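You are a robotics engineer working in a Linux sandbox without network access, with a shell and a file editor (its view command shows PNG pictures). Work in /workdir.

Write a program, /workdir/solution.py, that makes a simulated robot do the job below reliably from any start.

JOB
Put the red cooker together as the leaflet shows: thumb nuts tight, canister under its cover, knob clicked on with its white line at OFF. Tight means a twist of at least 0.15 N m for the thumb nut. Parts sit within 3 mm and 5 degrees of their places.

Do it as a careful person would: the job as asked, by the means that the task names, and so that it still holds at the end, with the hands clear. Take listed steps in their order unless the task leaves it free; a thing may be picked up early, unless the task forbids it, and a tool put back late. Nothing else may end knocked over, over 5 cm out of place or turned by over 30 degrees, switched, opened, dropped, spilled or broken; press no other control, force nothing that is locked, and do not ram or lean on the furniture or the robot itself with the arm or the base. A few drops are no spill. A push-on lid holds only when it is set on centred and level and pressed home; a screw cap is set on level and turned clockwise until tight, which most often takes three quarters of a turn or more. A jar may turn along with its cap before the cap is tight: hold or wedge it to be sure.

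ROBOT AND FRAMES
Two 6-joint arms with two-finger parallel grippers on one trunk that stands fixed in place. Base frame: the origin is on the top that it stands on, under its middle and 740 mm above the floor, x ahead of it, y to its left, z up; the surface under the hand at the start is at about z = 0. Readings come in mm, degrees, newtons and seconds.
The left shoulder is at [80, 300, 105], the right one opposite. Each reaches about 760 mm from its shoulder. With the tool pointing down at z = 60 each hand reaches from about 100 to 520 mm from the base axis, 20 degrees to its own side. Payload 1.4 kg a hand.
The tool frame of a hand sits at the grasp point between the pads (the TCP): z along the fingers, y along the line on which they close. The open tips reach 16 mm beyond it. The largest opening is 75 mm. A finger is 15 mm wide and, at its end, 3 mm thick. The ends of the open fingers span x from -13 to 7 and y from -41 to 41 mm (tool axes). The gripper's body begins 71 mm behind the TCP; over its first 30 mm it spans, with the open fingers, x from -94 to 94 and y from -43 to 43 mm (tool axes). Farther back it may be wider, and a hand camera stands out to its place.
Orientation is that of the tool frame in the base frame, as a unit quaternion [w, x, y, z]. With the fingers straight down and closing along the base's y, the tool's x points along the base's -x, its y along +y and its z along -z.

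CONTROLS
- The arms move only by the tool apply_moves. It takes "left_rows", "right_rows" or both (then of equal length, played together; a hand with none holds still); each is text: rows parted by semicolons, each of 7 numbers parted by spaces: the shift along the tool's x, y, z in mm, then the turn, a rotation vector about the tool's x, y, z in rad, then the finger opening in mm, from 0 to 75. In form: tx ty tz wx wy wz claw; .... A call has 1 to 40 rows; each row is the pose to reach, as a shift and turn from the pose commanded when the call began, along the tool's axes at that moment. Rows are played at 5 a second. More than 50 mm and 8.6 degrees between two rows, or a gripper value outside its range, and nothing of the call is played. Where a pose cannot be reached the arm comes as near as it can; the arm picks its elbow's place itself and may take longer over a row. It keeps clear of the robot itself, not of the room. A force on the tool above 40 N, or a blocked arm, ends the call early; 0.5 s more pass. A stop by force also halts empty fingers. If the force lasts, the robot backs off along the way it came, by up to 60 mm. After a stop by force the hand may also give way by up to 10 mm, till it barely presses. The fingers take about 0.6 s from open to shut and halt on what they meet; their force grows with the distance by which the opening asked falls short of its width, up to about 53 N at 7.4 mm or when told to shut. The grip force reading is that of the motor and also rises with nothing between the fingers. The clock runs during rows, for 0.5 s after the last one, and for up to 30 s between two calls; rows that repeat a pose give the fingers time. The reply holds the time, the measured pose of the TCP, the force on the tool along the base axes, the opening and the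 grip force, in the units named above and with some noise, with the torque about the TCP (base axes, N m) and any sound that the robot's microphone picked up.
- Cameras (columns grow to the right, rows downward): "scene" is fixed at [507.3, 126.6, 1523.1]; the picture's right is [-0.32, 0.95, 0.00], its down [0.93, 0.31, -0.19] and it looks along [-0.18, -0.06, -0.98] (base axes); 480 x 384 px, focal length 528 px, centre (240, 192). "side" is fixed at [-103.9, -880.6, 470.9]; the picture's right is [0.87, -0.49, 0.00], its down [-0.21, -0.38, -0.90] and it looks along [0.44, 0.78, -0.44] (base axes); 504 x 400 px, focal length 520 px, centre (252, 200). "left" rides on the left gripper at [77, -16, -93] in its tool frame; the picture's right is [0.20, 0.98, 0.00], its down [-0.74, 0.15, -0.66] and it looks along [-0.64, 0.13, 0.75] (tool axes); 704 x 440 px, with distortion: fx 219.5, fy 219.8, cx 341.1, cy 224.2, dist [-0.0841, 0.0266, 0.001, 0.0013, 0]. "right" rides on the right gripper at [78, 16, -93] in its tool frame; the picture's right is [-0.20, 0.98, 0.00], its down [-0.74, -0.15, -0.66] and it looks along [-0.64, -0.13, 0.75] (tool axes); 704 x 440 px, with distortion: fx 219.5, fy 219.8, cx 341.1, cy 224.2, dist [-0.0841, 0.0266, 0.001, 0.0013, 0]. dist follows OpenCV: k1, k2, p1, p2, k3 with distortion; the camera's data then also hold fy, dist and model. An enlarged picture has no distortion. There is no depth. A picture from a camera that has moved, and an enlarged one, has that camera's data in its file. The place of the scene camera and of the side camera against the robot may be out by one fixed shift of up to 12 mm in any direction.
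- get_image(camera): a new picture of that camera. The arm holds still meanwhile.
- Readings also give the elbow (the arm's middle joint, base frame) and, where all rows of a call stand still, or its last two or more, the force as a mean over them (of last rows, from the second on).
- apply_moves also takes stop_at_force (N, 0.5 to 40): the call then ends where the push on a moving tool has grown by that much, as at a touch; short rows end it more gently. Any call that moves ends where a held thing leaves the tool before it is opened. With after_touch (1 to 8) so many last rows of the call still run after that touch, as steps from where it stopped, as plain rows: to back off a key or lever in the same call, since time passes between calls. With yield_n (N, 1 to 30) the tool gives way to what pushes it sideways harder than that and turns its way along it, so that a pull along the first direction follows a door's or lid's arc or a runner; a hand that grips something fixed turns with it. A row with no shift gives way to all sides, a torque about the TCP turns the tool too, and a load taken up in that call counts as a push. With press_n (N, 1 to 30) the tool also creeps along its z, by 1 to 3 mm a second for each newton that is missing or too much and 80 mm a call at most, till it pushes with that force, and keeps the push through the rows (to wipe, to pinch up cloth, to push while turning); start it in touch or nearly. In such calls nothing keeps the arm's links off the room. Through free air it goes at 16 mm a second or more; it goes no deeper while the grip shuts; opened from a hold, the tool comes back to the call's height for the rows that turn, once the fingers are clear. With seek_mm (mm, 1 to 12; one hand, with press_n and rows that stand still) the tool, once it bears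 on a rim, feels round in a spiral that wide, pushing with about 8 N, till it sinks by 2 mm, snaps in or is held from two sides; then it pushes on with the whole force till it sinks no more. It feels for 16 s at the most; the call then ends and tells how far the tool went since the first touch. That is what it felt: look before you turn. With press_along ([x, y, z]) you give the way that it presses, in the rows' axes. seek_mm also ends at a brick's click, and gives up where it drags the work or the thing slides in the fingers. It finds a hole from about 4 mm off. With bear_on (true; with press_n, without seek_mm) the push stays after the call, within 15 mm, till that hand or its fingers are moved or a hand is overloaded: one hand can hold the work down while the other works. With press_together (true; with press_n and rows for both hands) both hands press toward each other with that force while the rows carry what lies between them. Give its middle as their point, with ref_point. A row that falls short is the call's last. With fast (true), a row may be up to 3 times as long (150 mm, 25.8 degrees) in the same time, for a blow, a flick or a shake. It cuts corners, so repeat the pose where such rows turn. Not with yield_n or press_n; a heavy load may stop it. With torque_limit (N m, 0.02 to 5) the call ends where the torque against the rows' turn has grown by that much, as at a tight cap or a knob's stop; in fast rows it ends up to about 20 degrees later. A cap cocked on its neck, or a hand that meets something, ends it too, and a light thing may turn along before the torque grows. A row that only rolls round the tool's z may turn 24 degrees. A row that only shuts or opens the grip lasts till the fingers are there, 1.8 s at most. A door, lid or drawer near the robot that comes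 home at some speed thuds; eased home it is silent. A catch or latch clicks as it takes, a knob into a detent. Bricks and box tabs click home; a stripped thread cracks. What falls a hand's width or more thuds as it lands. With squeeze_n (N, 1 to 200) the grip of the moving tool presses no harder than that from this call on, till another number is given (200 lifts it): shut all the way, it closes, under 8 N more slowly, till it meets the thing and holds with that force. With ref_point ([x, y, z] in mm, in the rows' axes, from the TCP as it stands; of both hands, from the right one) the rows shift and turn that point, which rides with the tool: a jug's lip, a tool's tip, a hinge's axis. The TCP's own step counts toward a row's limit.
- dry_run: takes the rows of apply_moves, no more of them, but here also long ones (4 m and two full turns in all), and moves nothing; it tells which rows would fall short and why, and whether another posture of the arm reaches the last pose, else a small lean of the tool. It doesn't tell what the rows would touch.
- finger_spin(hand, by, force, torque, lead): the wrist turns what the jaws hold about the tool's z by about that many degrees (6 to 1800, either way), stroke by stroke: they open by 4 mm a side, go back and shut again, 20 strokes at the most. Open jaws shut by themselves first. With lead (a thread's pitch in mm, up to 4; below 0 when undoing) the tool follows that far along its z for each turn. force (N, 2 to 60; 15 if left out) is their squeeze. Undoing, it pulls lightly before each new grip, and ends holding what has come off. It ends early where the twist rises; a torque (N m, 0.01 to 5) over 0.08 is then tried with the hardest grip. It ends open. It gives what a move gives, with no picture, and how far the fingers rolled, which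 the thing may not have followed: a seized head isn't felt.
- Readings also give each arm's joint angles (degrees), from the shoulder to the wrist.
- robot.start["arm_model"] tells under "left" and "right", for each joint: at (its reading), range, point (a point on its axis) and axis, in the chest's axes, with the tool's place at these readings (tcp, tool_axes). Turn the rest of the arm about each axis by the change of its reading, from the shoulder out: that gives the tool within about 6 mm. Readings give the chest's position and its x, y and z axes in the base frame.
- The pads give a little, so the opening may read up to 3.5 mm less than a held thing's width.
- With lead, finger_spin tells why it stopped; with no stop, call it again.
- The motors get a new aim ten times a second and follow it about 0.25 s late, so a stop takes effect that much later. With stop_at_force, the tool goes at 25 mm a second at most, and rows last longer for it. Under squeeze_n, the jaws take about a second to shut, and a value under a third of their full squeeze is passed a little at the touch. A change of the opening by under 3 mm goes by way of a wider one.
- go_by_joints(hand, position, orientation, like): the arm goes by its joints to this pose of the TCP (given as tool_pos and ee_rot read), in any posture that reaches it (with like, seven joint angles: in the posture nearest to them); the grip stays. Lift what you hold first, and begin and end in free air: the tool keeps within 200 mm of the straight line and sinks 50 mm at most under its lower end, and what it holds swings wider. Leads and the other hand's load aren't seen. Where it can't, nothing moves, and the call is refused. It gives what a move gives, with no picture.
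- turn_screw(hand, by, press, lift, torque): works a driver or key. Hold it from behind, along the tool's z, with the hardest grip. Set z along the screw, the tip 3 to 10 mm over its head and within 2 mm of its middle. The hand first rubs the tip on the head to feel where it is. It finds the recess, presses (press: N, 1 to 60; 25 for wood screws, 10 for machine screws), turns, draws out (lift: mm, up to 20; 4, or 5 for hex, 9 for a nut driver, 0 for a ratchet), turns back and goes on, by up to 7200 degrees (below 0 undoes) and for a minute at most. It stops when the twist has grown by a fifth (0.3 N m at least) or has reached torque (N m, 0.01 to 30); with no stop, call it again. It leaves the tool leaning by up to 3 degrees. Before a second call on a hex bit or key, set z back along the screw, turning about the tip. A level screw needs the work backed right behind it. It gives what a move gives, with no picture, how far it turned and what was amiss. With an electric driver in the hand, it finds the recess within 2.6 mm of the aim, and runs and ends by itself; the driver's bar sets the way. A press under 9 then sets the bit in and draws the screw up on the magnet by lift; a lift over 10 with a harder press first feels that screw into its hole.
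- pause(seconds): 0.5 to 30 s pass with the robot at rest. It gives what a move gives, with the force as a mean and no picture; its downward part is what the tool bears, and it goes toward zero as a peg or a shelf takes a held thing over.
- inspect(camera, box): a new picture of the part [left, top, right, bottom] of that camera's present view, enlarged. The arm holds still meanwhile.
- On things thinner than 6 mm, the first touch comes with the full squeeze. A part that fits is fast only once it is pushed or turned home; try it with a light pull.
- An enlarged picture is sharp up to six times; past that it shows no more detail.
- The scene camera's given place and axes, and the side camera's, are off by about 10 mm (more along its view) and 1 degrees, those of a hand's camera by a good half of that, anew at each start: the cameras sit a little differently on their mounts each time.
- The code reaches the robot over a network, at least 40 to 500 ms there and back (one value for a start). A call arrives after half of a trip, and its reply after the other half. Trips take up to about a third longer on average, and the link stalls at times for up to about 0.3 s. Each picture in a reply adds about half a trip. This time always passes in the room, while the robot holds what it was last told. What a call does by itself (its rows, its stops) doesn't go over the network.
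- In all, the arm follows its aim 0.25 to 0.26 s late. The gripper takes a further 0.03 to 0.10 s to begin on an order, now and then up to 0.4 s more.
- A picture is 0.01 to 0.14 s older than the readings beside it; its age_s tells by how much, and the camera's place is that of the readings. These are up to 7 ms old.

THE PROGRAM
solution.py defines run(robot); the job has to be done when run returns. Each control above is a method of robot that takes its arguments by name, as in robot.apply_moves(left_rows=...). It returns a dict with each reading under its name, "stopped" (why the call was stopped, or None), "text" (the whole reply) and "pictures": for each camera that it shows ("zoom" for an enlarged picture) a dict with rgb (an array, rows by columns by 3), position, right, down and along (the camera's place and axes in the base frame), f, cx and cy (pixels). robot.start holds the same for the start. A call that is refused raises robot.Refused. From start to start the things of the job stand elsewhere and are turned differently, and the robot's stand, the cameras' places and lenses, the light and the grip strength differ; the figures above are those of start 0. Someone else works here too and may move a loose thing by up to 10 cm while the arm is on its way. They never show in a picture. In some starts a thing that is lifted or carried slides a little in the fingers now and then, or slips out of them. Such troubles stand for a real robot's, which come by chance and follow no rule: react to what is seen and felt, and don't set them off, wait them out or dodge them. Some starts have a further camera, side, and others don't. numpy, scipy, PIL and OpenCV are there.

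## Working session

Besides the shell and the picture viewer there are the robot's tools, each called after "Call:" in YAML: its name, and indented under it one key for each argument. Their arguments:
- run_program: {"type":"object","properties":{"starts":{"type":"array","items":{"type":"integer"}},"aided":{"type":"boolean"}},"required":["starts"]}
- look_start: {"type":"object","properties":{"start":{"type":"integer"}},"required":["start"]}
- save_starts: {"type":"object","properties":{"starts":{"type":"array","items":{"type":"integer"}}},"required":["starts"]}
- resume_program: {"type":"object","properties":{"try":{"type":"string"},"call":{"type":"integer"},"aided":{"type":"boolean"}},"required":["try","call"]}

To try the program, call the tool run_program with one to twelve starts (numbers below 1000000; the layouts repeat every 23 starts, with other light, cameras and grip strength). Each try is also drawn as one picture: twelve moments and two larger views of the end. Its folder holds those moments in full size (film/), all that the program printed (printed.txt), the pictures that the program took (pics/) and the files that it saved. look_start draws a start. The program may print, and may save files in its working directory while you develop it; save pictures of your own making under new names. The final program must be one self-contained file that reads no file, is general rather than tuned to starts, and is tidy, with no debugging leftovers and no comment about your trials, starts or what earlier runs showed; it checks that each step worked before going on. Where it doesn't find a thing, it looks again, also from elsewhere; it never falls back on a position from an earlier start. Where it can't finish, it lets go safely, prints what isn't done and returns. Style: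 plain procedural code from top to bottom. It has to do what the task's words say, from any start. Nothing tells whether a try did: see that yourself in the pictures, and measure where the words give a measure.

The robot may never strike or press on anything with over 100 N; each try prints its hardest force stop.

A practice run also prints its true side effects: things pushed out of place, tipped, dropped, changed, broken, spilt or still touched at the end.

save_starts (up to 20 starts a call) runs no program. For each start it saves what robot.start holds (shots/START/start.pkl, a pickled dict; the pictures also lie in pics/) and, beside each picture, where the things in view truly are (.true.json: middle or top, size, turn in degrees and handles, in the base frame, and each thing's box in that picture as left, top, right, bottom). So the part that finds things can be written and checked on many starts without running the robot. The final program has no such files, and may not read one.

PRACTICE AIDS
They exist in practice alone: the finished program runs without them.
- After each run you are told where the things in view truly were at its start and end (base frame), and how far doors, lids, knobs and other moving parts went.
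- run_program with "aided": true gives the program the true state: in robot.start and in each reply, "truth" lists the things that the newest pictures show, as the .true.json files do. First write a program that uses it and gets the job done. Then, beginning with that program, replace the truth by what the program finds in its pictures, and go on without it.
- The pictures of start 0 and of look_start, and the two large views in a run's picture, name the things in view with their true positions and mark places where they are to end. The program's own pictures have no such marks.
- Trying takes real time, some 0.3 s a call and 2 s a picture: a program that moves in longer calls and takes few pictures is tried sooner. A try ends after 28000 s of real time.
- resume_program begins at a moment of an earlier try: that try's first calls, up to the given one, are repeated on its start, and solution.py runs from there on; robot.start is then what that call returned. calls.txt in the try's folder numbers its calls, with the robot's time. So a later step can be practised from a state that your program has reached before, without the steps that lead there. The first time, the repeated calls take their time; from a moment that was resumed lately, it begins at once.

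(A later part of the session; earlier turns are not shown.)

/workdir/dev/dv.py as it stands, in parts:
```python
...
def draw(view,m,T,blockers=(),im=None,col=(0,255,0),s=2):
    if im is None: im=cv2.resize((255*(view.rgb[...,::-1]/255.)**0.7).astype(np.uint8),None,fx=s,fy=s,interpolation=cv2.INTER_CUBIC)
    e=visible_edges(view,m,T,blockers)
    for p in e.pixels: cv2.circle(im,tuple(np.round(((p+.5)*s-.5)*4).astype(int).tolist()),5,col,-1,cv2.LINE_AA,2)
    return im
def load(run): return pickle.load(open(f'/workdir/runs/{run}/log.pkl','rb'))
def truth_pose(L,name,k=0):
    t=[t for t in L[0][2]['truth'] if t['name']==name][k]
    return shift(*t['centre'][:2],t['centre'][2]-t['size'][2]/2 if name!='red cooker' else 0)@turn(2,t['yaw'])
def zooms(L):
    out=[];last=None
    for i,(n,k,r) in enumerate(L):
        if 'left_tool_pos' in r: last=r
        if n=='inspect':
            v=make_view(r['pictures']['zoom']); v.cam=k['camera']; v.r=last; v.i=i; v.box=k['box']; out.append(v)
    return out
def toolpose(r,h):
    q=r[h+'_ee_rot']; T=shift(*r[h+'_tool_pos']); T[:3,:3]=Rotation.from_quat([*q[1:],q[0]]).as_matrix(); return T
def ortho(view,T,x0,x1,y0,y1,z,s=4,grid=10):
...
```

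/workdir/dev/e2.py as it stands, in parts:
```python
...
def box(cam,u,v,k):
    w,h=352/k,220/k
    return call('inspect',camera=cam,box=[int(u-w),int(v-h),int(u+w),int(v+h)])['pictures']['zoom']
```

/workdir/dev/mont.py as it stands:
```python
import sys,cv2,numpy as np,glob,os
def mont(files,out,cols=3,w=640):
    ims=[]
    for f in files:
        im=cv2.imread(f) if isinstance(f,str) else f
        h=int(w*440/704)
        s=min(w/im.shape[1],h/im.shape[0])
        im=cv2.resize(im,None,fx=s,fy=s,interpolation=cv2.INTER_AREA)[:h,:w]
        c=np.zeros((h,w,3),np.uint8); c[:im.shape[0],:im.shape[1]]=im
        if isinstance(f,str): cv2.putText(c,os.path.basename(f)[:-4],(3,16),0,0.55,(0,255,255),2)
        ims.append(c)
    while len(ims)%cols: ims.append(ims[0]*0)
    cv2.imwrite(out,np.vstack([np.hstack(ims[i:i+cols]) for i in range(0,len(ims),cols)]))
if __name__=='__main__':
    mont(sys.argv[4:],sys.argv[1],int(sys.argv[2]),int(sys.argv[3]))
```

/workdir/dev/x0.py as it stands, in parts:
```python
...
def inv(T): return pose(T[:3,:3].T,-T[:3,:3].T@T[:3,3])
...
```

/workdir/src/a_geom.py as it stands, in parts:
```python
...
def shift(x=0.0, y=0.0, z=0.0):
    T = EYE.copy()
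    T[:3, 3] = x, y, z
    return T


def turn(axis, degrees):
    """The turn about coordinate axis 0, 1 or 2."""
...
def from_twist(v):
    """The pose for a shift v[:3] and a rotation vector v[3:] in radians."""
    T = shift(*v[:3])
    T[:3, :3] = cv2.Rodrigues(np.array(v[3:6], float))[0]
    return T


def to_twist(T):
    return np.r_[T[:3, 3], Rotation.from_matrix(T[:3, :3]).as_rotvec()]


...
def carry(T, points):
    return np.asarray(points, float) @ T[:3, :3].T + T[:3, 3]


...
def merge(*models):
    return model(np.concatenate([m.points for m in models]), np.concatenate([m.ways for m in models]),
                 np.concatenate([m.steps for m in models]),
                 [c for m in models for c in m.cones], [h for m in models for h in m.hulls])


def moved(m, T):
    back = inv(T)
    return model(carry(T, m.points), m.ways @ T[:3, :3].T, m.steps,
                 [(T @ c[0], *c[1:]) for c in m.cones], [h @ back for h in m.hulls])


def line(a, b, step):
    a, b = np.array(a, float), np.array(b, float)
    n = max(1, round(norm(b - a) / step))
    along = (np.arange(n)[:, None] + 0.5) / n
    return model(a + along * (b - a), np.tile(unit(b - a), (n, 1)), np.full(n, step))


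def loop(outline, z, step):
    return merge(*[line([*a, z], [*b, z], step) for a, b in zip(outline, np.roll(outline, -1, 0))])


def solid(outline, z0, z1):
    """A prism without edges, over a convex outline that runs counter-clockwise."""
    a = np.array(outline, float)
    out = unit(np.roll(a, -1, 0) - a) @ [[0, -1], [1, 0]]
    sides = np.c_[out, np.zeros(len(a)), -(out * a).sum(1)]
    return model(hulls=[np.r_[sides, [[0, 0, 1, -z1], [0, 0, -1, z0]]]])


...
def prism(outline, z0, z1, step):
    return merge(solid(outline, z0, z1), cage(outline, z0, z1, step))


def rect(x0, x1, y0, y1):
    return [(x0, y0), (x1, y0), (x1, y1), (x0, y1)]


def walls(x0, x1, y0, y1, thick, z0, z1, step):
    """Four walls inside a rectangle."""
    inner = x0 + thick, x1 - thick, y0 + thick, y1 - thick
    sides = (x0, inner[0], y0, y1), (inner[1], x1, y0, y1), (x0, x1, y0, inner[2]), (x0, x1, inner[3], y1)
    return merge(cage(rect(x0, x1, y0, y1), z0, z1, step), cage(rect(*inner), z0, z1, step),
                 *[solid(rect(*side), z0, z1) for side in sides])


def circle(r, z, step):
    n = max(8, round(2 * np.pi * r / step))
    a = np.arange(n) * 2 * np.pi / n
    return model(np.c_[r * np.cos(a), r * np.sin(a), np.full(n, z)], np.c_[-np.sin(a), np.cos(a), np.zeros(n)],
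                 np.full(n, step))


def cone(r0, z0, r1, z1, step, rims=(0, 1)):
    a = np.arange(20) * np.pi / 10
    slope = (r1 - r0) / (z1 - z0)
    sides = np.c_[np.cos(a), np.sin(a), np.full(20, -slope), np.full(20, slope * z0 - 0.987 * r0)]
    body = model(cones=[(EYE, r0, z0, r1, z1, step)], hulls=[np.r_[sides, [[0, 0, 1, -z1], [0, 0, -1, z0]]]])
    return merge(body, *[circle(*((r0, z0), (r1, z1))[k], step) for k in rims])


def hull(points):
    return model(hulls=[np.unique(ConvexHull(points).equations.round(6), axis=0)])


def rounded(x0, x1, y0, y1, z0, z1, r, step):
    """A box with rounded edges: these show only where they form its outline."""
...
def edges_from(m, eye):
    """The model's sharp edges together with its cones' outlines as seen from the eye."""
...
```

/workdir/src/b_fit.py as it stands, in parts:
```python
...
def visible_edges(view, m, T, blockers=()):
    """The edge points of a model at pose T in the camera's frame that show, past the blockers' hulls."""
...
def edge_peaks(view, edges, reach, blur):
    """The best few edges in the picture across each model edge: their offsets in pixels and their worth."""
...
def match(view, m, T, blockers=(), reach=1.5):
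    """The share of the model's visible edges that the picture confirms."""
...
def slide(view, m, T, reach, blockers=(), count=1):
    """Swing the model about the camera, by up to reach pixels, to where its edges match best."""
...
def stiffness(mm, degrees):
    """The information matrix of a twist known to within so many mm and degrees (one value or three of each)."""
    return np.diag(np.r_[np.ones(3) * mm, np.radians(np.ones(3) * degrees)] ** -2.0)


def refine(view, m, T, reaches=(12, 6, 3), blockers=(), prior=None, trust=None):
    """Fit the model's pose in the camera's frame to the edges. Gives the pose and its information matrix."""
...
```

Call:
run_program:
  starts: [4,21]
  aided: true

```text
start 4: the program ran to its end; ended at 184 s after 138 calls; force stops 1, the hardest at 40 N; side effects: none; picture: runs/008_start4/film.png
truly, at the start (base frame, mm): red cooker middle [391.0, 138.0, 42.0], turned -94.0 degrees; drip pan middle [446.0, 533.0, 19.0], turned 140.0 degrees; burner base middle [218.0, 583.0, 21.0], turned 14.0 degrees; flame ring middle [157.0, 450.0, 7.0], turned 144.0 degrees; burner cap middle [185.0, 97.0, 8.0], turned -118.0 degrees; pot prong middle [272.0, -87.0, 34.0], turned 180.0 degrees; pot prong middle [272.0, -134.0, 34.0], turned 180.0 degrees; pot prong middle [272.0, -181.0, 34.0], turned 180.0 degrees; pot prong middle [272.0, -228.0, 34.0], turned 180.0 degrees; blue gas canister middle [440.0, -99.0, 37.0], turned -90.0 degrees; canister cover middle [440.0, -202.0, 21.0], turned -90.0 degrees; thumb nut middle [436.0, -401.0, 9.0], turned -9.0 degrees; thumb nut middle [572.0, -349.0, 9.0], turned 0.0 degrees; control knob middle [227.0, -306.0, 21.0], turned -174.0 degrees; slotted draining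 board middle [375.0, -187.0, 13.0], turned -90.0 degrees; grey draining board middle [370.0, 455.0, 4.0], turned -90.0 degrees
truly, at the end (base frame, mm): red cooker middle [391.0, 138.0, 42.0], turned -94.0 degrees; drip pan middle [446.0, 533.0, 19.0], turned 140.0 degrees; burner base middle [218.0, 583.0, 21.0], turned 14.0 degrees; flame ring middle [157.0, 450.0, 7.0], turned 144.0 degrees; burner cap middle [185.0, 97.0, 8.0], turned -118.0 degrees; pot prong middle [272.0, -87.0, 34.0], turned 180.0 degrees; pot prong middle [272.0, -134.0, 34.0], turned 180.0 degrees; pot prong middle [272.0, -181.0, 34.0], turned 180.0 degrees; pot prong middle [272.0, -228.0, 34.0], turned 180.0 degrees; blue gas canister middle [440.0, -99.0, 37.0], turned -90.0 degrees; canister cover middle [440.0, -202.0, 21.0], turned -90.0 degrees; thumb nut middle [436.0, -401.0, 9.0], turned -9.0 degrees; thumb nut middle [572.0, -349.0, 9.0], turned 0.0 degrees; control knob middle [227.0, -306.0, 21.0], turned -174.0 degrees; grey draining board middle [370.0, 455.0, 4.0], turned -90.0 degrees; slotted draining board middle [375.0, -187.0, 13.0], turned -90.0 degrees
STOP None ["right hand out of reach, approached as far as the arm can: row 6 (row 6: the arm would meet the robot's body; short by 13.0 mm and 0.0 degrees)"]
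STOP None ["right hand out of reach, approached as far as the arm can: row 10 (row 10: the arm would meet the robot's body; short by 1.0 mm and 7.0 degrees)"]
STOP None ["left hand out of reach, approached as far as the arm can: row 6 (row 6: the arm would meet the robot's body; short by 16.0 mm and 0.0 degrees)"]
STOP None ["left hand out of reach, approached as far as the arm can: row 1 (row 1: the arm would meet the robot's body; short by 3.0 mm and 7.0 degrees)"]
STOP None ["left hand out of reach, approached as far as the arm can: row 17 (row 17: the arm would meet the robot's body; short by 4.0 mm and 7.0 degrees)"]
STOP stopped in row 7 (left hand): the force on the tool passed its limit at 40 N (the readings are from after the stop); the commanded pose is now the measured one []
STOP None ['left hand out of reach, approached as far as the arm can: row 17 (row 17: joint 6 at its end (1 is at the shoulder); short by 2.0 mm and 9.0 degrees)']
STOP None ['left hand out of reach, approached as far as the arm can: row 6 (row 6: joint 4 at its end (1 is at the shoulder); short by 13.0 mm and 1.0 degrees)']

start 21: the program ran to its end; ended at 260 s after 138 calls; force stops 0; side effects: none; picture: runs/008_start21/film.png
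truly, at the start (base frame, mm): red cooker middle [374.0, 146.0, 42.0], turned -89.0 degrees; drip pan middle [427.0, 453.0, 19.0], turned -88.0 degrees; burner base middle [133.0, 629.0, 13.0], turned -58.0 degrees; flame ring middle [135.0, 453.0, 7.0], turned 36.0 degrees; burner cap middle [255.0, 541.0, 16.0], turned -62.0 degrees; pot prong middle [272.0, -87.0, 34.0], turned 180.0 degrees; pot prong middle [272.0, -134.0, 34.0], turned 180.0 degrees; pot prong middle [272.0, -181.0, 34.0], turned 180.0 degrees; pot prong middle [272.0, -228.0, 34.0], turned 180.0 degrees; blue gas canister middle [440.0, -99.0, 37.0], turned -90.0 degrees; canister cover middle [440.0, -202.0, 21.0], turned -90.0 degrees; thumb nut middle [411.0, -364.0, 9.0], turned 171.0 degrees; thumb nut middle [511.0, -299.0, 17.0], turned 86.0 degrees; control knob middle [279.0, -303.0, 21.0], turned -22.0 degrees; slotted draining board middle [375.0, -187.0, 13.0], turned -90.0 degrees; grey draining board middle [375.0, 453.0, 4.0], turned -90.0 degrees
truly, at the end (base frame, mm): red cooker middle [374.0, 146.0, 42.0], turned -89.0 degrees; drip pan middle [427.0, 453.0, 19.0], turned -88.0 degrees; burner base middle [133.0, 629.0, 13.0], turned -58.0 degrees; flame ring middle [135.0, 453.0, 7.0], turned 36.0 degrees; burner cap middle [255.0, 541.0, 16.0], turned -62.0 degrees; pot prong middle [272.0, -87.0, 34.0], turned 180.0 degrees; pot prong middle [272.0, -134.0, 34.0], turned 180.0 degrees; pot prong middle [272.0, -181.0, 34.0], turned 180.0 degrees; pot prong middle [272.0, -228.0, 34.0], turned 180.0 degrees; blue gas canister middle [440.0, -99.0, 37.0], turned -90.0 degrees; canister cover middle [440.0, -202.0, 21.0], turned -90.0 degrees; thumb nut middle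 [472.0, -414.0, 9.0], turned 174.0 degrees; thumb nut middle [511.0, -299.0, 17.0], turned 86.0 degrees; control knob middle [279.0, -303.0, 21.0], turned -22.0 degrees; slotted draining board middle [375.0, -187.0, 13.0], turned -90.0 degrees; grey draining board middle [375.0, 453.0, 4.0], turned -90.0 degrees
STOP None ["left hand out of reach, approached as far as the arm can: row 6 (row 6: the arm would meet the robot's body; short by 21.0 mm and 0.0 degrees)"]
STOP None ["left hand out of reach, approached as far as the arm can: row 1 (row 1: the arm would meet the robot's body; short by 3.0 mm and 7.0 degrees)"]
STOP None ["left hand out of reach, approached as far as the arm can: row 17 (row 17: the arm would meet the robot's body; short by 5.0 mm and 10.0 degrees)"]
```

```bash
cd /workdir/dev; ls ../runs; python3 -c "
from dv import *
A=zooms(load('008_start4'))
o=[]
v=A[0]; T=inv(v.T)@toolpose(v.r,'right'); print(inv(T)[:3,3]); o.append(ortho(v,T@turn(0,-90),-130,130,-40,220,0,3))
v=A[2]; T=inv(v.T)@toolpose(v.r,'right'); print(inv(T)[:3,3]); o.append(ortho(v,T@shift(-20)@turn(2,90)@turn(0,-90),-100,100,-40,220,0,3))
v=A[1]; T=inv(v.T)@toolpose(v.r,'right'); o.append(ortho(v,T@turn(0,-90),-60,30,-40,90,-37,6))
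cv2.imwrite('../tmp/a.png',np.hstack(o))
"
```

```text
003_start4
004_start2
005_start12
005_start2
006_start0
006_start3
006_start5
007_start0
007_start5
008_start21
008_start4
[ 198.96 -855.3  -461.96]
[-891.89 -260.25 -464.43]
```

View /workdir/tmp/a.png

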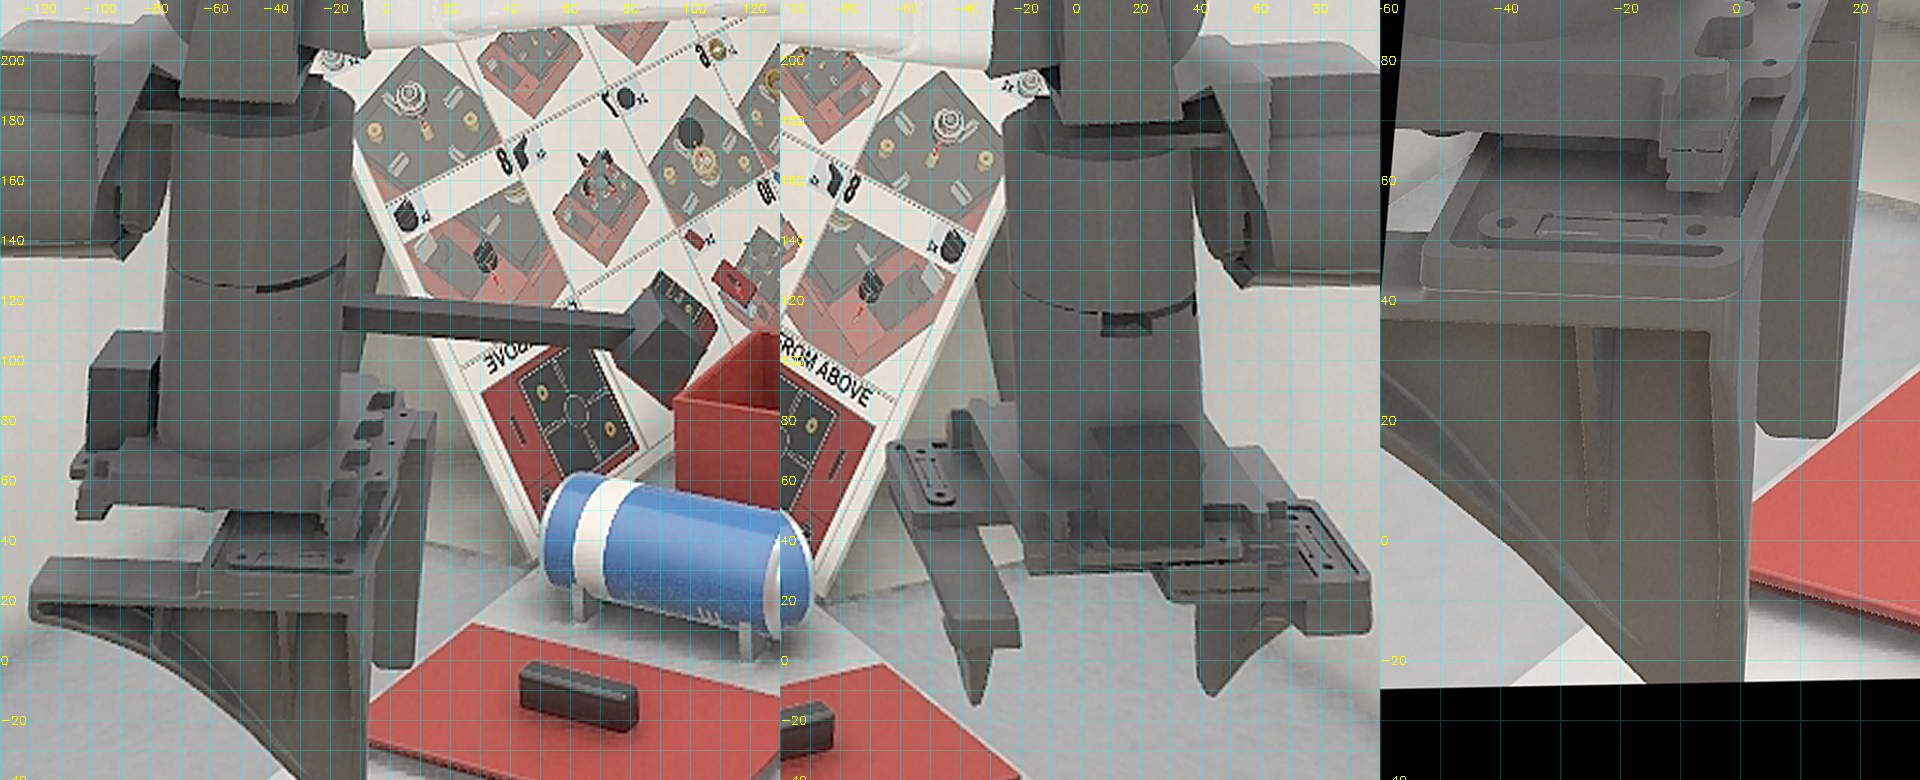

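```bash
cd /workdir/dev; cat > f7.py <<'EOF'
from ba import *
def fing(p,g):
    out=[]
    for s in(1,-1):
        P=lambda x,y,z:(x,s*(g/2+y),z)
        out+=[line(P(p.xa,p.y0,p.za),P(p.xd,p.y0+p.y1,-40),1),line(P(p.xa,p.y0,p.za),P(p.xb,p.y0,p.zb),1),line(P(p.xb,p.y0,p.zb),P(p.xc,p.y0,-25),1),
          line(P(p.xt,p.yt,p.za),P(p.xk,p.yk,p.zk),1),line(P(p.xk,p.yk,p.zk),P(p.xe,p.ye,-40),1),line(P(p.xt,p.yt-1,p.zt),P(p.xt,1.5,p.zt),.3)]
    return merge(*out)
par=dict(xa=7,y0=0,y1=0,za=15,xd=4,xb=-3,zb=15,xc=-45,xt=7,yt=3.5,xk=5,yk=8,zk=-12,xe=3,ye=22,zt=16)
G=[]
for run in('008_start4','008_start21','007_start0','007_start5','006_start3'):
    Z=zooms(load(run))
    for h in('left','right'):
        vs=[v for v in Z if v.cam==h and v.box[0] in(223,282) and v.box[1] in(161,141,178)]
        if vs: G.append(vs)
print([[v.r[v.cam+'_finger_gap'] for v in vs] for vs in G])
pickle.dump(G,open('fing.pkl','wb'))
mont([draw(v,fing(Record(**par),v.r[v.cam+'_finger_gap']),inv(v.T)@toolpose(v.r,v.cam)) for v in [g[0] for g in G[:6]]],'../tmp/a.png',3,600)
EOF
python3 f7.py
```

```text
[[75.0, 50.0, 25.0, 0.0], [75.0, 50.0, 25.0, 0.0], [75.1, 49.9, 24.9, 0.0], [75.1, 49.9, 24.9, 0.0], [75.0, 40.0, 10.0, 0.0], [75.0, 40.0, 10.0, 0.0], [75.0, 40.0, 10.1, 0.0], [75.0, 40.0, 10.1, 0.0], [75.0, 40.0, 10.0, 0.0]]
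```

View /workdir/tmp/a.png

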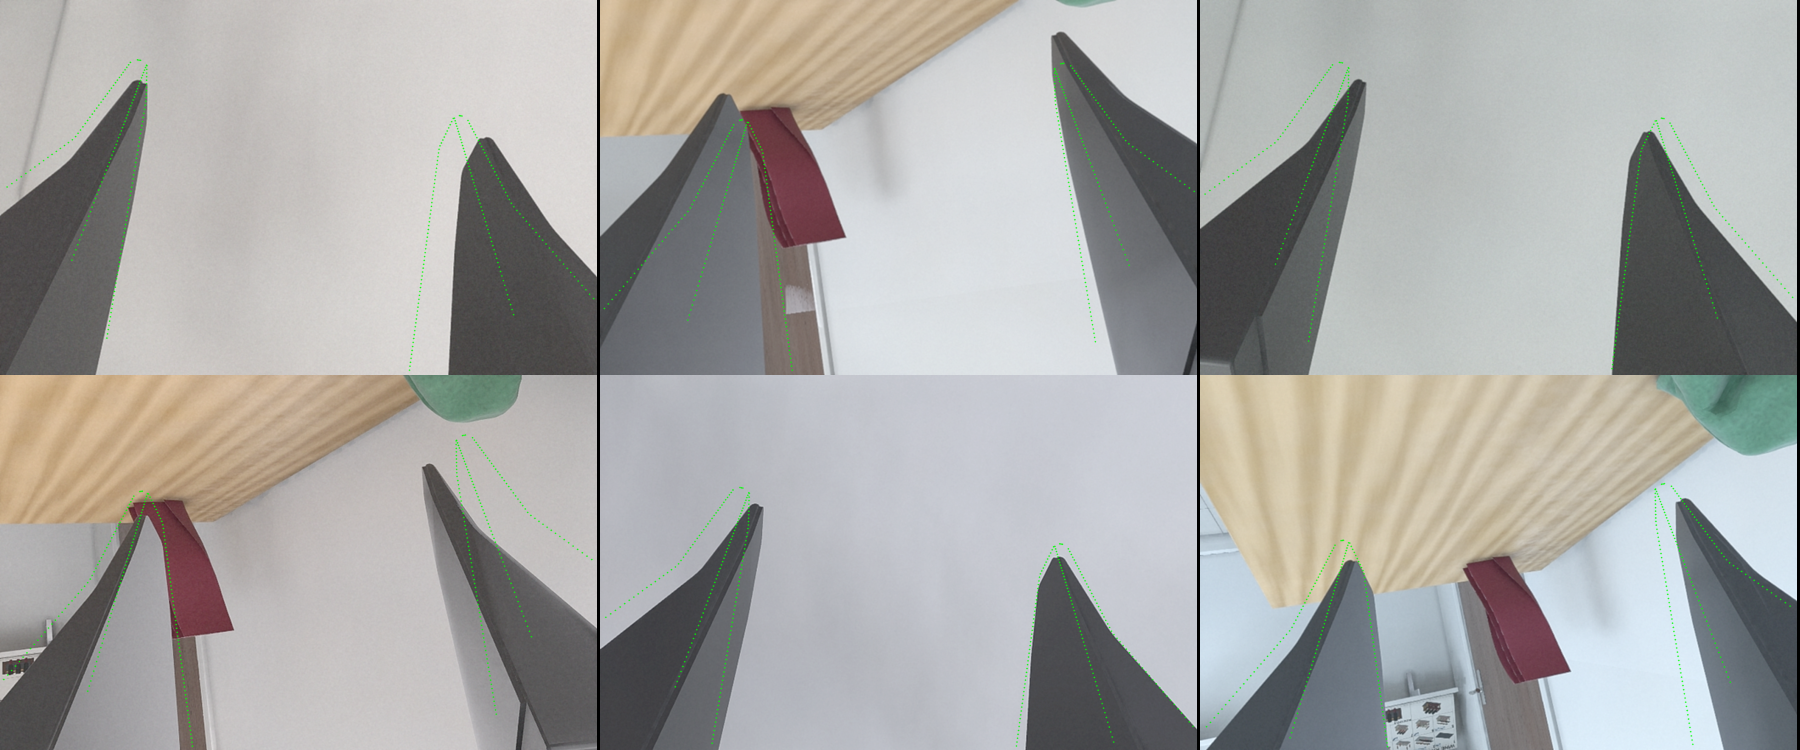

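```bash
cd /workdir/dev; cat >> ba.py <<'EOF'
def ba2(fn,par,free,groups,reaches,sig=3.0):
    """groups: list of dict(views=[(v,blockers)],T,prior,trust); fn(p,v)"""
    from scipy.spatial import cKDTree
    par=dict(par); p0=dict(par); n=len(free)
    for reach in reaches:
        blocks=[]
        for i,G in enumerate(groups):
          T=G['T']; eye=inv(T)[:3,3]
          for v,bl in G['views']:
            m=fn(Record(**par),v); e=edges_from(m,eye); ve=visible_edges(v,m,T,bl)
            if len(ve.points)<8: continue
            k=cKDTree(e.points).query(ve.points)[1]
            places,worth=edge_peaks(v,ve,reach,1.2 if reach<9 else 2.)
            seen=carry(T,ve.points)
            pull=v.f/seen[:,2:]*np.c_[ve.normals,-(ve.normals*seen[:,:2]).sum(1)/seen[:,2]]@T[:3,:3]
            Jp=np.zeros((len(k),n))
            for j,name in enumerate(free):
                for eps in(1e-3,-1e-3):
                    e2=edges_from(fn(Record(**{**par,name:par[name]+eps}),v),eye)
                    if len(e2.points)==len(e.points): Jp[:,j]=((e2.points[k]-e.points[k])*pull).sum(1)/eps; break
            blocks.append((i,np.c_[pull,np.cross(ve.points,pull)],Jp,places,worth,ve.weights))
        N=n+6*len(groups); x=np.zeros(N)
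        for sp in reach*np.array([.6,.5,.4,.33,.28,.28]):
            H=np.zeros((N,N)); g=np.zeros(N); rs=[]
            for i,J,Jp,pl,wo,w in blocks:
                idx=np.r_[np.arange(n),n+6*i+np.arange(6)]; JJ=np.c_[Jp,J]
                mi=pl-(JJ@x[idx])[:,None]; vo=wo*np.exp(-.5*(mi/sp)**2); tot=vo.sum(1)
                tgt=(vo*pl).sum(1)/(tot+1e-9); ww=w*tot/(tot+.25)/4
                H[np.ix_(idx,idx)]+=JJ.T@(JJ*ww[:,None]); g[idx]+=JJ.T@(ww*tgt)
                rs.append(np.sqrt(np.average((tgt-JJ@x[idx])**2,weights=ww+1e-9)))
            for i,G in enumerate(groups):
                idx=n+6*i+np.arange(6); H[np.ix_(idx,idx)]+=G['trust']; g[idx]+=G['trust']@to_twist(inv(G['T'])@G['prior'])
            for j,k in enumerate(free): H[j,j]+=1/sig**2; g[j]+=(p0[k]-par[k])/sig**2
            x=np.linalg.solve(H,g)
        for j,k in enumerate(free): par[k]+=x[j]
        for i,G in enumerate(groups): G['T']=G['T']@from_twist(x[n+6*i:n+6*i+6])
    sd=np.sqrt(np.diag(np.linalg.inv(H)))
    print('rms %.2f'%np.mean(rs),', '.join('%s=%.2f'%(k,par[k])+('(%.1f)'%sd[j] if sd[j]>.25 else '') for j,k in enumerate(free)))
    return par
def search(v,m,Ts,reach,bl=(),reaches=(14,10,6,3),count=2,keep=6,trust=None):
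    c=sorted([x for T in Ts for x in slide(v,m,T,reach,bl,count)],key=lambda x:-x[0])[:keep]
    out=[]
    for s,T in c:
        T2,_=refine(v,m,T,reaches,bl,trust=trust); out.append((match(v,m,T2,bl),T2))
    return max(out,key=lambda b:b[0])
EOF
cat > f8.py <<'EOF'
exec(open('f7.py').read().split("G=[]")[0])
G=pickle.load(open('fing.pkl','rb'))
fn=lambda p,v: fing(p,v.r[v.cam+'_finger_gap'])
par.update(xa=5,xt=5,xk=3,yk=7,xd=2,xe=1)
for it in range(2):
    groups=[]
    for vs in G:
        v=vs[0]; X=inv(v.T)@toolpose(v.r,v.cam)
        s,T=search(v,fn(Record(**par),v),[shift(z=d)@X for d in range(-18,19,3)],60,trust=stiffness(6,.4))
        groups.append(dict(views=[(v,[]) for v in vs[:3]],T=T,prior=X,trust=stiffness(5,.5))); print('%.2f'%s,end=' ')
    par=ba2(fn,par,[k for k in par if k not in('zt','y0','y1')],groups,(10,6,4,3,2,2))
for g in groups: e=to_twist(g['prior']@inv(g['T'])); print(e[:3],np.degrees(e[3:]),[round(match(v,fn(Record(**par),v),g['T']),2) for v,_ in g['views']])
mont([draw(g['views'][k][0],fn(Record(**par),g['views'][k][0]),g['T']) for g,k in zip(groups[2:],(0,0,2))],'../tmp/a.png',3,640)
pickle.dump(par,open('fpar.pkl','wb'))
EOF
python3 f8.py
```

```text
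0.44 0.29 0.39 0.42 0.36 0.38 0.40 0.36 0.39 rms 0.41 xa=2.91(0.9), za=15.44, xd=8.25(0.9), xb=-8.28(1.0), zb=15.34, xc=-40.17(1.0), xt=3.31(0.9), yt=2.95, xk=3.58(0.9), yk=7.70, zk=-11.79, xe=3.80(0.9), ye=19.38
0.63 0.66 0.74 0.75 0.70 0.73 0.72 0.71 0.74 rms 0.41 xa=3.41(0.9), za=15.44, xd=8.81(0.9), xb=-7.82(1.0), zb=15.30, xc=-39.55(1.0), xt=3.81(0.9), yt=2.95, xk=4.10(0.9), yk=7.70, zk=-11.80, xe=4.36(0.9), ye=19.36
[-3.79 -3.88 12.58] [-0.08  0.02  0.37] [0.64, 0.66, 0.64]
[2.3  8.49 8.36] [ 0.16  0.33 -0.09] [0.64, 0.65, 0.67]
[ -1.52   0.33 -11.06] [ 0.09  0.13 -0.34] [0.71, 0.69, 0.65]
[  3.86  -2.76 -13.05] [-0.08  0.38  0.48] [0.71, 0.66, 0.54]
[-2.96  0.1  -4.15] [0.2  0.28 0.13] [0.7, 0.76, 0.58]
[-1.24 -1.76  7.38] [ 0.27 -0.63  0.58] [0.68, 0.75, 0.65]
[ 0.52 -5.53 13.88] [-0.2  -0.45  0.09] [0.73, 0.71, 0.61]
[-0.01 -1.41 -1.43] [-0.08 -0.03 -0.06] [0.63, 0.76, 0.63]
[ 1.91 -4.62 13.1 ] [-0.15 -0.1   0.09] [0.73, 0.77, 0.71]
```

View /workdir/tmp/a.png

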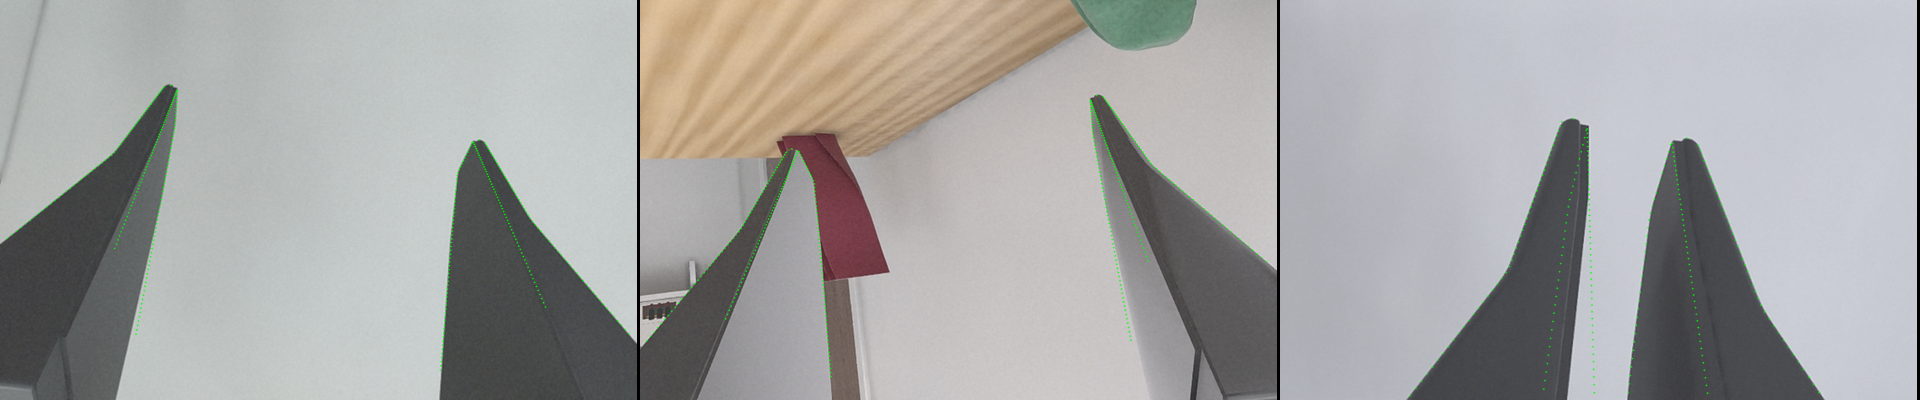

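```bash
cd /workdir/dev; cat > f9.py <<'EOF'
from ba import *
def nut(p,v=None): return merge(cone(p.r,p.z1,p.r,18,1),cone(p.rh,0,p.rh,p.z1,1),circle(p.rb,18,.7),circle(p.rb,0,.7))
def knob(p,v=None): return merge(cone(19,0,p.r1,p.z1,1.2),rounded(-p.l,p.l,-p.w,p.w,p.z1-2,p.h,p.r,1),loop(rect(p.x0,p.x1,-p.lw,p.lw),p.h+.2,.6))
def prong(p,v=None): return moved(merge(prism([(p.x0+p.c,0),(28-p.c,0),(28,p.c),(28,52-p.b),(28-p.b,52),(p.x0,52),(p.x0,p.c)],-p.t,p.t,1.5),prism([(p.x1,p.z1),(p.x0,p.z0),(p.x0,52),(p.x1,52)],-p.t,p.t,1.5)),turn(0,90))
def can(p,v=None): return moved(merge(cone(25,p.a,25,p.b,2),circle(25,p.c,2),circle(25,p.d,2),cone(25,p.e,25,p.a,2,()),cone(p.rn+3,p.f,25,p.e,2,()),cone(p.rn,p.g,p.rn,p.f,1.5,(0,)),cone(p.rs,-77.5,p.rs,p.g,1)),shift(z=25)@turn(0,-90))
def cover(p,v=None): return merge(prism(rect(-47,47,-p.l,p.l),p.z0,p.z1,3),rounded(-p.w,p.w,-p.hl,p.hl,p.z1-1,26,p.r,1.2))
def base(p,v=None): return merge(cone(p.rf,0,p.rf,p.z0,1.5),cone(28,p.z0,28,p.z1,1.5),cone(p.rb,p.z1,p.rb,p.z2,1.5),cone(p.rb,p.z2,p.rt,25,1.5,(1,)),circle(p.ri,25,1.2))
def ring(p,v=None): return merge(cone(29,p.z0,29,14,1.5),circle(p.ri,14,1.5))
def cap(p,v=None): return merge(cone(p.rs,0,p.rs,p.z0,1.5),cone(29,p.z0,29,p.z1,1.5),cone(29,p.z1,p.rt,16,1.5,(1,)))
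def pan(p,v=None): return merge(walls(-105,105,-105,105,p.t,0,22,3),solid(rect(-105,105,-105,105),0,p.zf),circle(p.rc,p.zf,1.5),*[moved(circle(p.rs,p.zf,1.2),shift(k*p.s,k*p.s)) for k in(1,-1)],*[moved(walls(p.x0,p.x1,-p.w,p.w,p.st,p.zf,p.zs,1.5),turn(2,90*k)) for k in range(4)])
M={'thumb nut':(nut,dict(r=13,z1=7,rh=7.5,rb=3.3),['r']),'control knob':(knob,dict(r1=17,z1=12,l=17,w=5.5,h=26,r=2,x0=3,x1=16,lw=1.5),[]),
'pot prong':(prong,dict(x0=-5,c=2,b=5,t=3,x1=-28,z1=45,z0=35),['c','x1']),'blue gas canister':(can,dict(a=-42,b=75,c=40,d=57,e=-48,f=-57,rn=15,g=-69,rs=2),[]),
'canister cover':(cover,dict(l=91,z0=6,z1=8,w=5,hl=25,r=2.5),[]),'burner base':(base,dict(rf=21,z0=10,z1=16,rb=17,z2=22,rt=15,ri=9.6),[]),
'flame ring':(ring,dict(z0=0,ri=18),[]),'burner cap':(cap,dict(rs=17,z0=7,z1=15,rt=28),[]),'drip pan':(pan,dict(t=2,zf=2,rc=11.5,rs=4.7,s=62,x0=59,x1=99,w=6.5,st=2.5,zs=15),[])}
def blockers(X,g):
    return [h for s in(1,-1) for h in hull(carry(X,[[x,s*(g/2+y),z] for z,xs,ys in((17,(-7,8),(-1,5)),(-45,(-70,8),(-1,25))) for x in xs for y in ys])).hulls]
if __name__=='__main__':
    exec(open('f7.py').read().split("par=dict")[0]); fp=pickle.load(open('fpar.pkl','rb'))
    for k in fp:
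        if k[0]=='x': fp[k]+=2.7
    V=[]
    for run in('008_start4','008_start21'):
        L=load(run); Z=zooms(L)
        for h in('left','right'):
            v=[v for v in Z if v.cam==h][0]; X=inv(v.T)@toolpose(v.r,h)
            s,X=search(v,fing(Record(**fp),75),[shift(z=d)@X for d in range(-18,19,3)],60,trust=stiffness(6,.4))
            for v in Z:
                if v.cam==h and 'what' in L[v.i][2]:
                    n=L[v.i][2]['what']; V.append((n,v,X@inv(toolpose(v.r,h))@truth_pose(L,n,-1 if n=='pot prong' else 0),blockers(X,75)))
    ims=[]
    for n in sys.argv[1:] or M:
        fn,par,fix=M[n]
        for it in range(2):
            groups=[]
            for nn,v,T0,bl in V:
                if nn==n:
                    s,T=search(v,fn(Record(**par)),[shift(z=d)@T0@turn(2,a) for d in(-12,-6,0,6,12) for a in(-4,0,4)],110,bl,trust=stiffness(15,3)); print('%.2f'%s,end=' ')
                    groups.append(dict(views=[(v,bl)],T=T,prior=T0,trust=stiffness(15,3),s=s))
            smax=max(g['s'] for g in groups); groups=[g for g in groups if g['s']>.65*smax]
            par=ba2(fn,par,[k for k in par if k not in fix],groups,(12,8,6,4,3,2) if it==0 else (5,3,2,2))
        g=groups[min(1,len(groups)-1)]; ims.append(draw(g['views'][0][0],fn(Record(**par)),g['T'],g['views'][0][1]))
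        for x in V: x[1].slopes={}
    mont(ims,'../tmp/a.png',3,640)
EOF
time python3 f9.py
```

```text
0.76 0.63 0.71 0.76 0.76 0.09 0.02 0.04 0.09 0.13 rms 0.43 z1=7.21, rh=7.67, rb=3.24
0.78 0.63 0.71 0.80 0.77 0.10 0.02 0.04 0.09 0.13 rms 0.43 z1=7.21, rh=7.68, rb=3.24
0.42 0.49 0.50 0.53 0.54 0.55 0.52 0.52 0.52 0.55 rms 0.44 r1=15.91, z1=10.98, l=17.71, w=5.74, h=25.87, r=2.46, x0=2.00(0.3), x1=15.95, lw=4.32
0.62 0.73 0.63 0.75 0.79 0.67 0.74 0.72 0.63 0.69 rms 0.38 r1=16.05, z1=11.24, l=17.93, w=5.78, h=26.23, r=2.52, x0=1.91(0.3), x1=16.30, lw=4.21
0.00 0.63 0.64 0.00 0.00 0.65 0.61 0.64 0.61 0.62 rms 0.42 x0=-4.02, b=6.07, t=2.90, z1=43.88(0.3), z0=31.04(0.3)
0.00 0.77 0.76 0.00 0.00 0.68 0.76 0.72 0.66 0.63 rms 0.42 x0=-4.01, b=6.07, t=2.89, z1=43.91(0.3), z0=30.91(0.3)
0.00 0.00 0.69 0.00 0.00 0.55 0.59 0.62 0.56 0.55 rms 0.33 a=-45.54(0.3), b=70.57(0.7), c=38.19(0.5), d=54.72(0.6), e=-48.51(0.5), f=-58.22(0.7), rn=15.25, g=-69.32, rs=1.95
0.00 0.00 0.52 0.00 0.00 0.65 0.71 0.75 0.66 0.64 rms 0.38 a=-45.69(0.3), b=70.40(0.7), c=37.90(0.5), d=54.37(0.6), e=-48.50(0.6), f=-58.45(0.7), rn=15.24, g=-69.41, rs=1.95
0.00 0.00 0.78 0.00 0.00 0.76 0.80 0.77 0.76 0.77 rms 0.23 l=90.88(0.3), z0=7.47(0.5), z1=7.47(0.5), w=5.84, hl=26.91(0.4), r=4.70(1.0)
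0.00 0.00 0.87 0.00 0.00 0.81 0.84 0.82 0.83 0.83 rms 0.23 l=91.02(0.3), z0=8.43(0.5), z1=8.43(0.5), w=5.81, hl=27.84(0.4), r=3.14(1.0)
0.36 0.36 0.41 0.26 0.40 0.37 0.42 0.43 0.28 0.41 rms 0.26 rf=22.16, z0=8.87, z1=17.99, rb=18.02, z2=23.53, rt=16.45, ri=9.52
0.72 0.70 0.73 0.71 0.68 0.72 0.72 0.70 0.71 0.71 rms 0.26 rf=22.12, z0=8.89, z1=17.99, rb=18.02, z2=23.52, rt=16.46, ri=9.51
0.62 0.60 0.61 0.66 0.65 0.64 0.63 0.70 0.69 0.68 rms 0.23 z0=-0.02, ri=18.55
0.84 0.82 0.80 0.86 0.82 0.85 0.84 0.84 0.87 0.83 rms 0.23 z0=-0.02, ri=18.55
0.00 0.00 0.00 0.00 0.00 0.01 0.63 0.73 0.00 0.62 rms 0.29 rs=17.00(3.0), z0=8.50, z1=15.98, rt=28.99
0.00 0.00 0.00 0.00 0.00 0.02 0.73 0.93 0.00 0.96 rms 0.29 rs=17.00(3.0), z0=8.50, z1=15.98, rt=28.99
0.00 0.63 0.67 0.00 0.00 0.00 0.60 0.51 0.00 0.00 rms 0.43 t=0.04, zf=1.49(0.3), rc=11.15(0.4), rs=3.96(0.3), s=63.38(0.3), x0=59.35, x1=101.90, w=6.91, st=0.00, zs=15.84
0.00 0.54 0.65 0.00 0.00 0.00 0.60 0.63 0.00 0.00 rms 0.40 t=0.01, zf=1.58(0.3), rc=11.15(0.6), rs=3.89(0.4), s=63.27(0.3), x0=59.53, x1=102.29, w=6.88, st=-0.00, zs=15.83(0.3)
real	1m7.959s
user	1m7.571s
sys	0m0.372s
```

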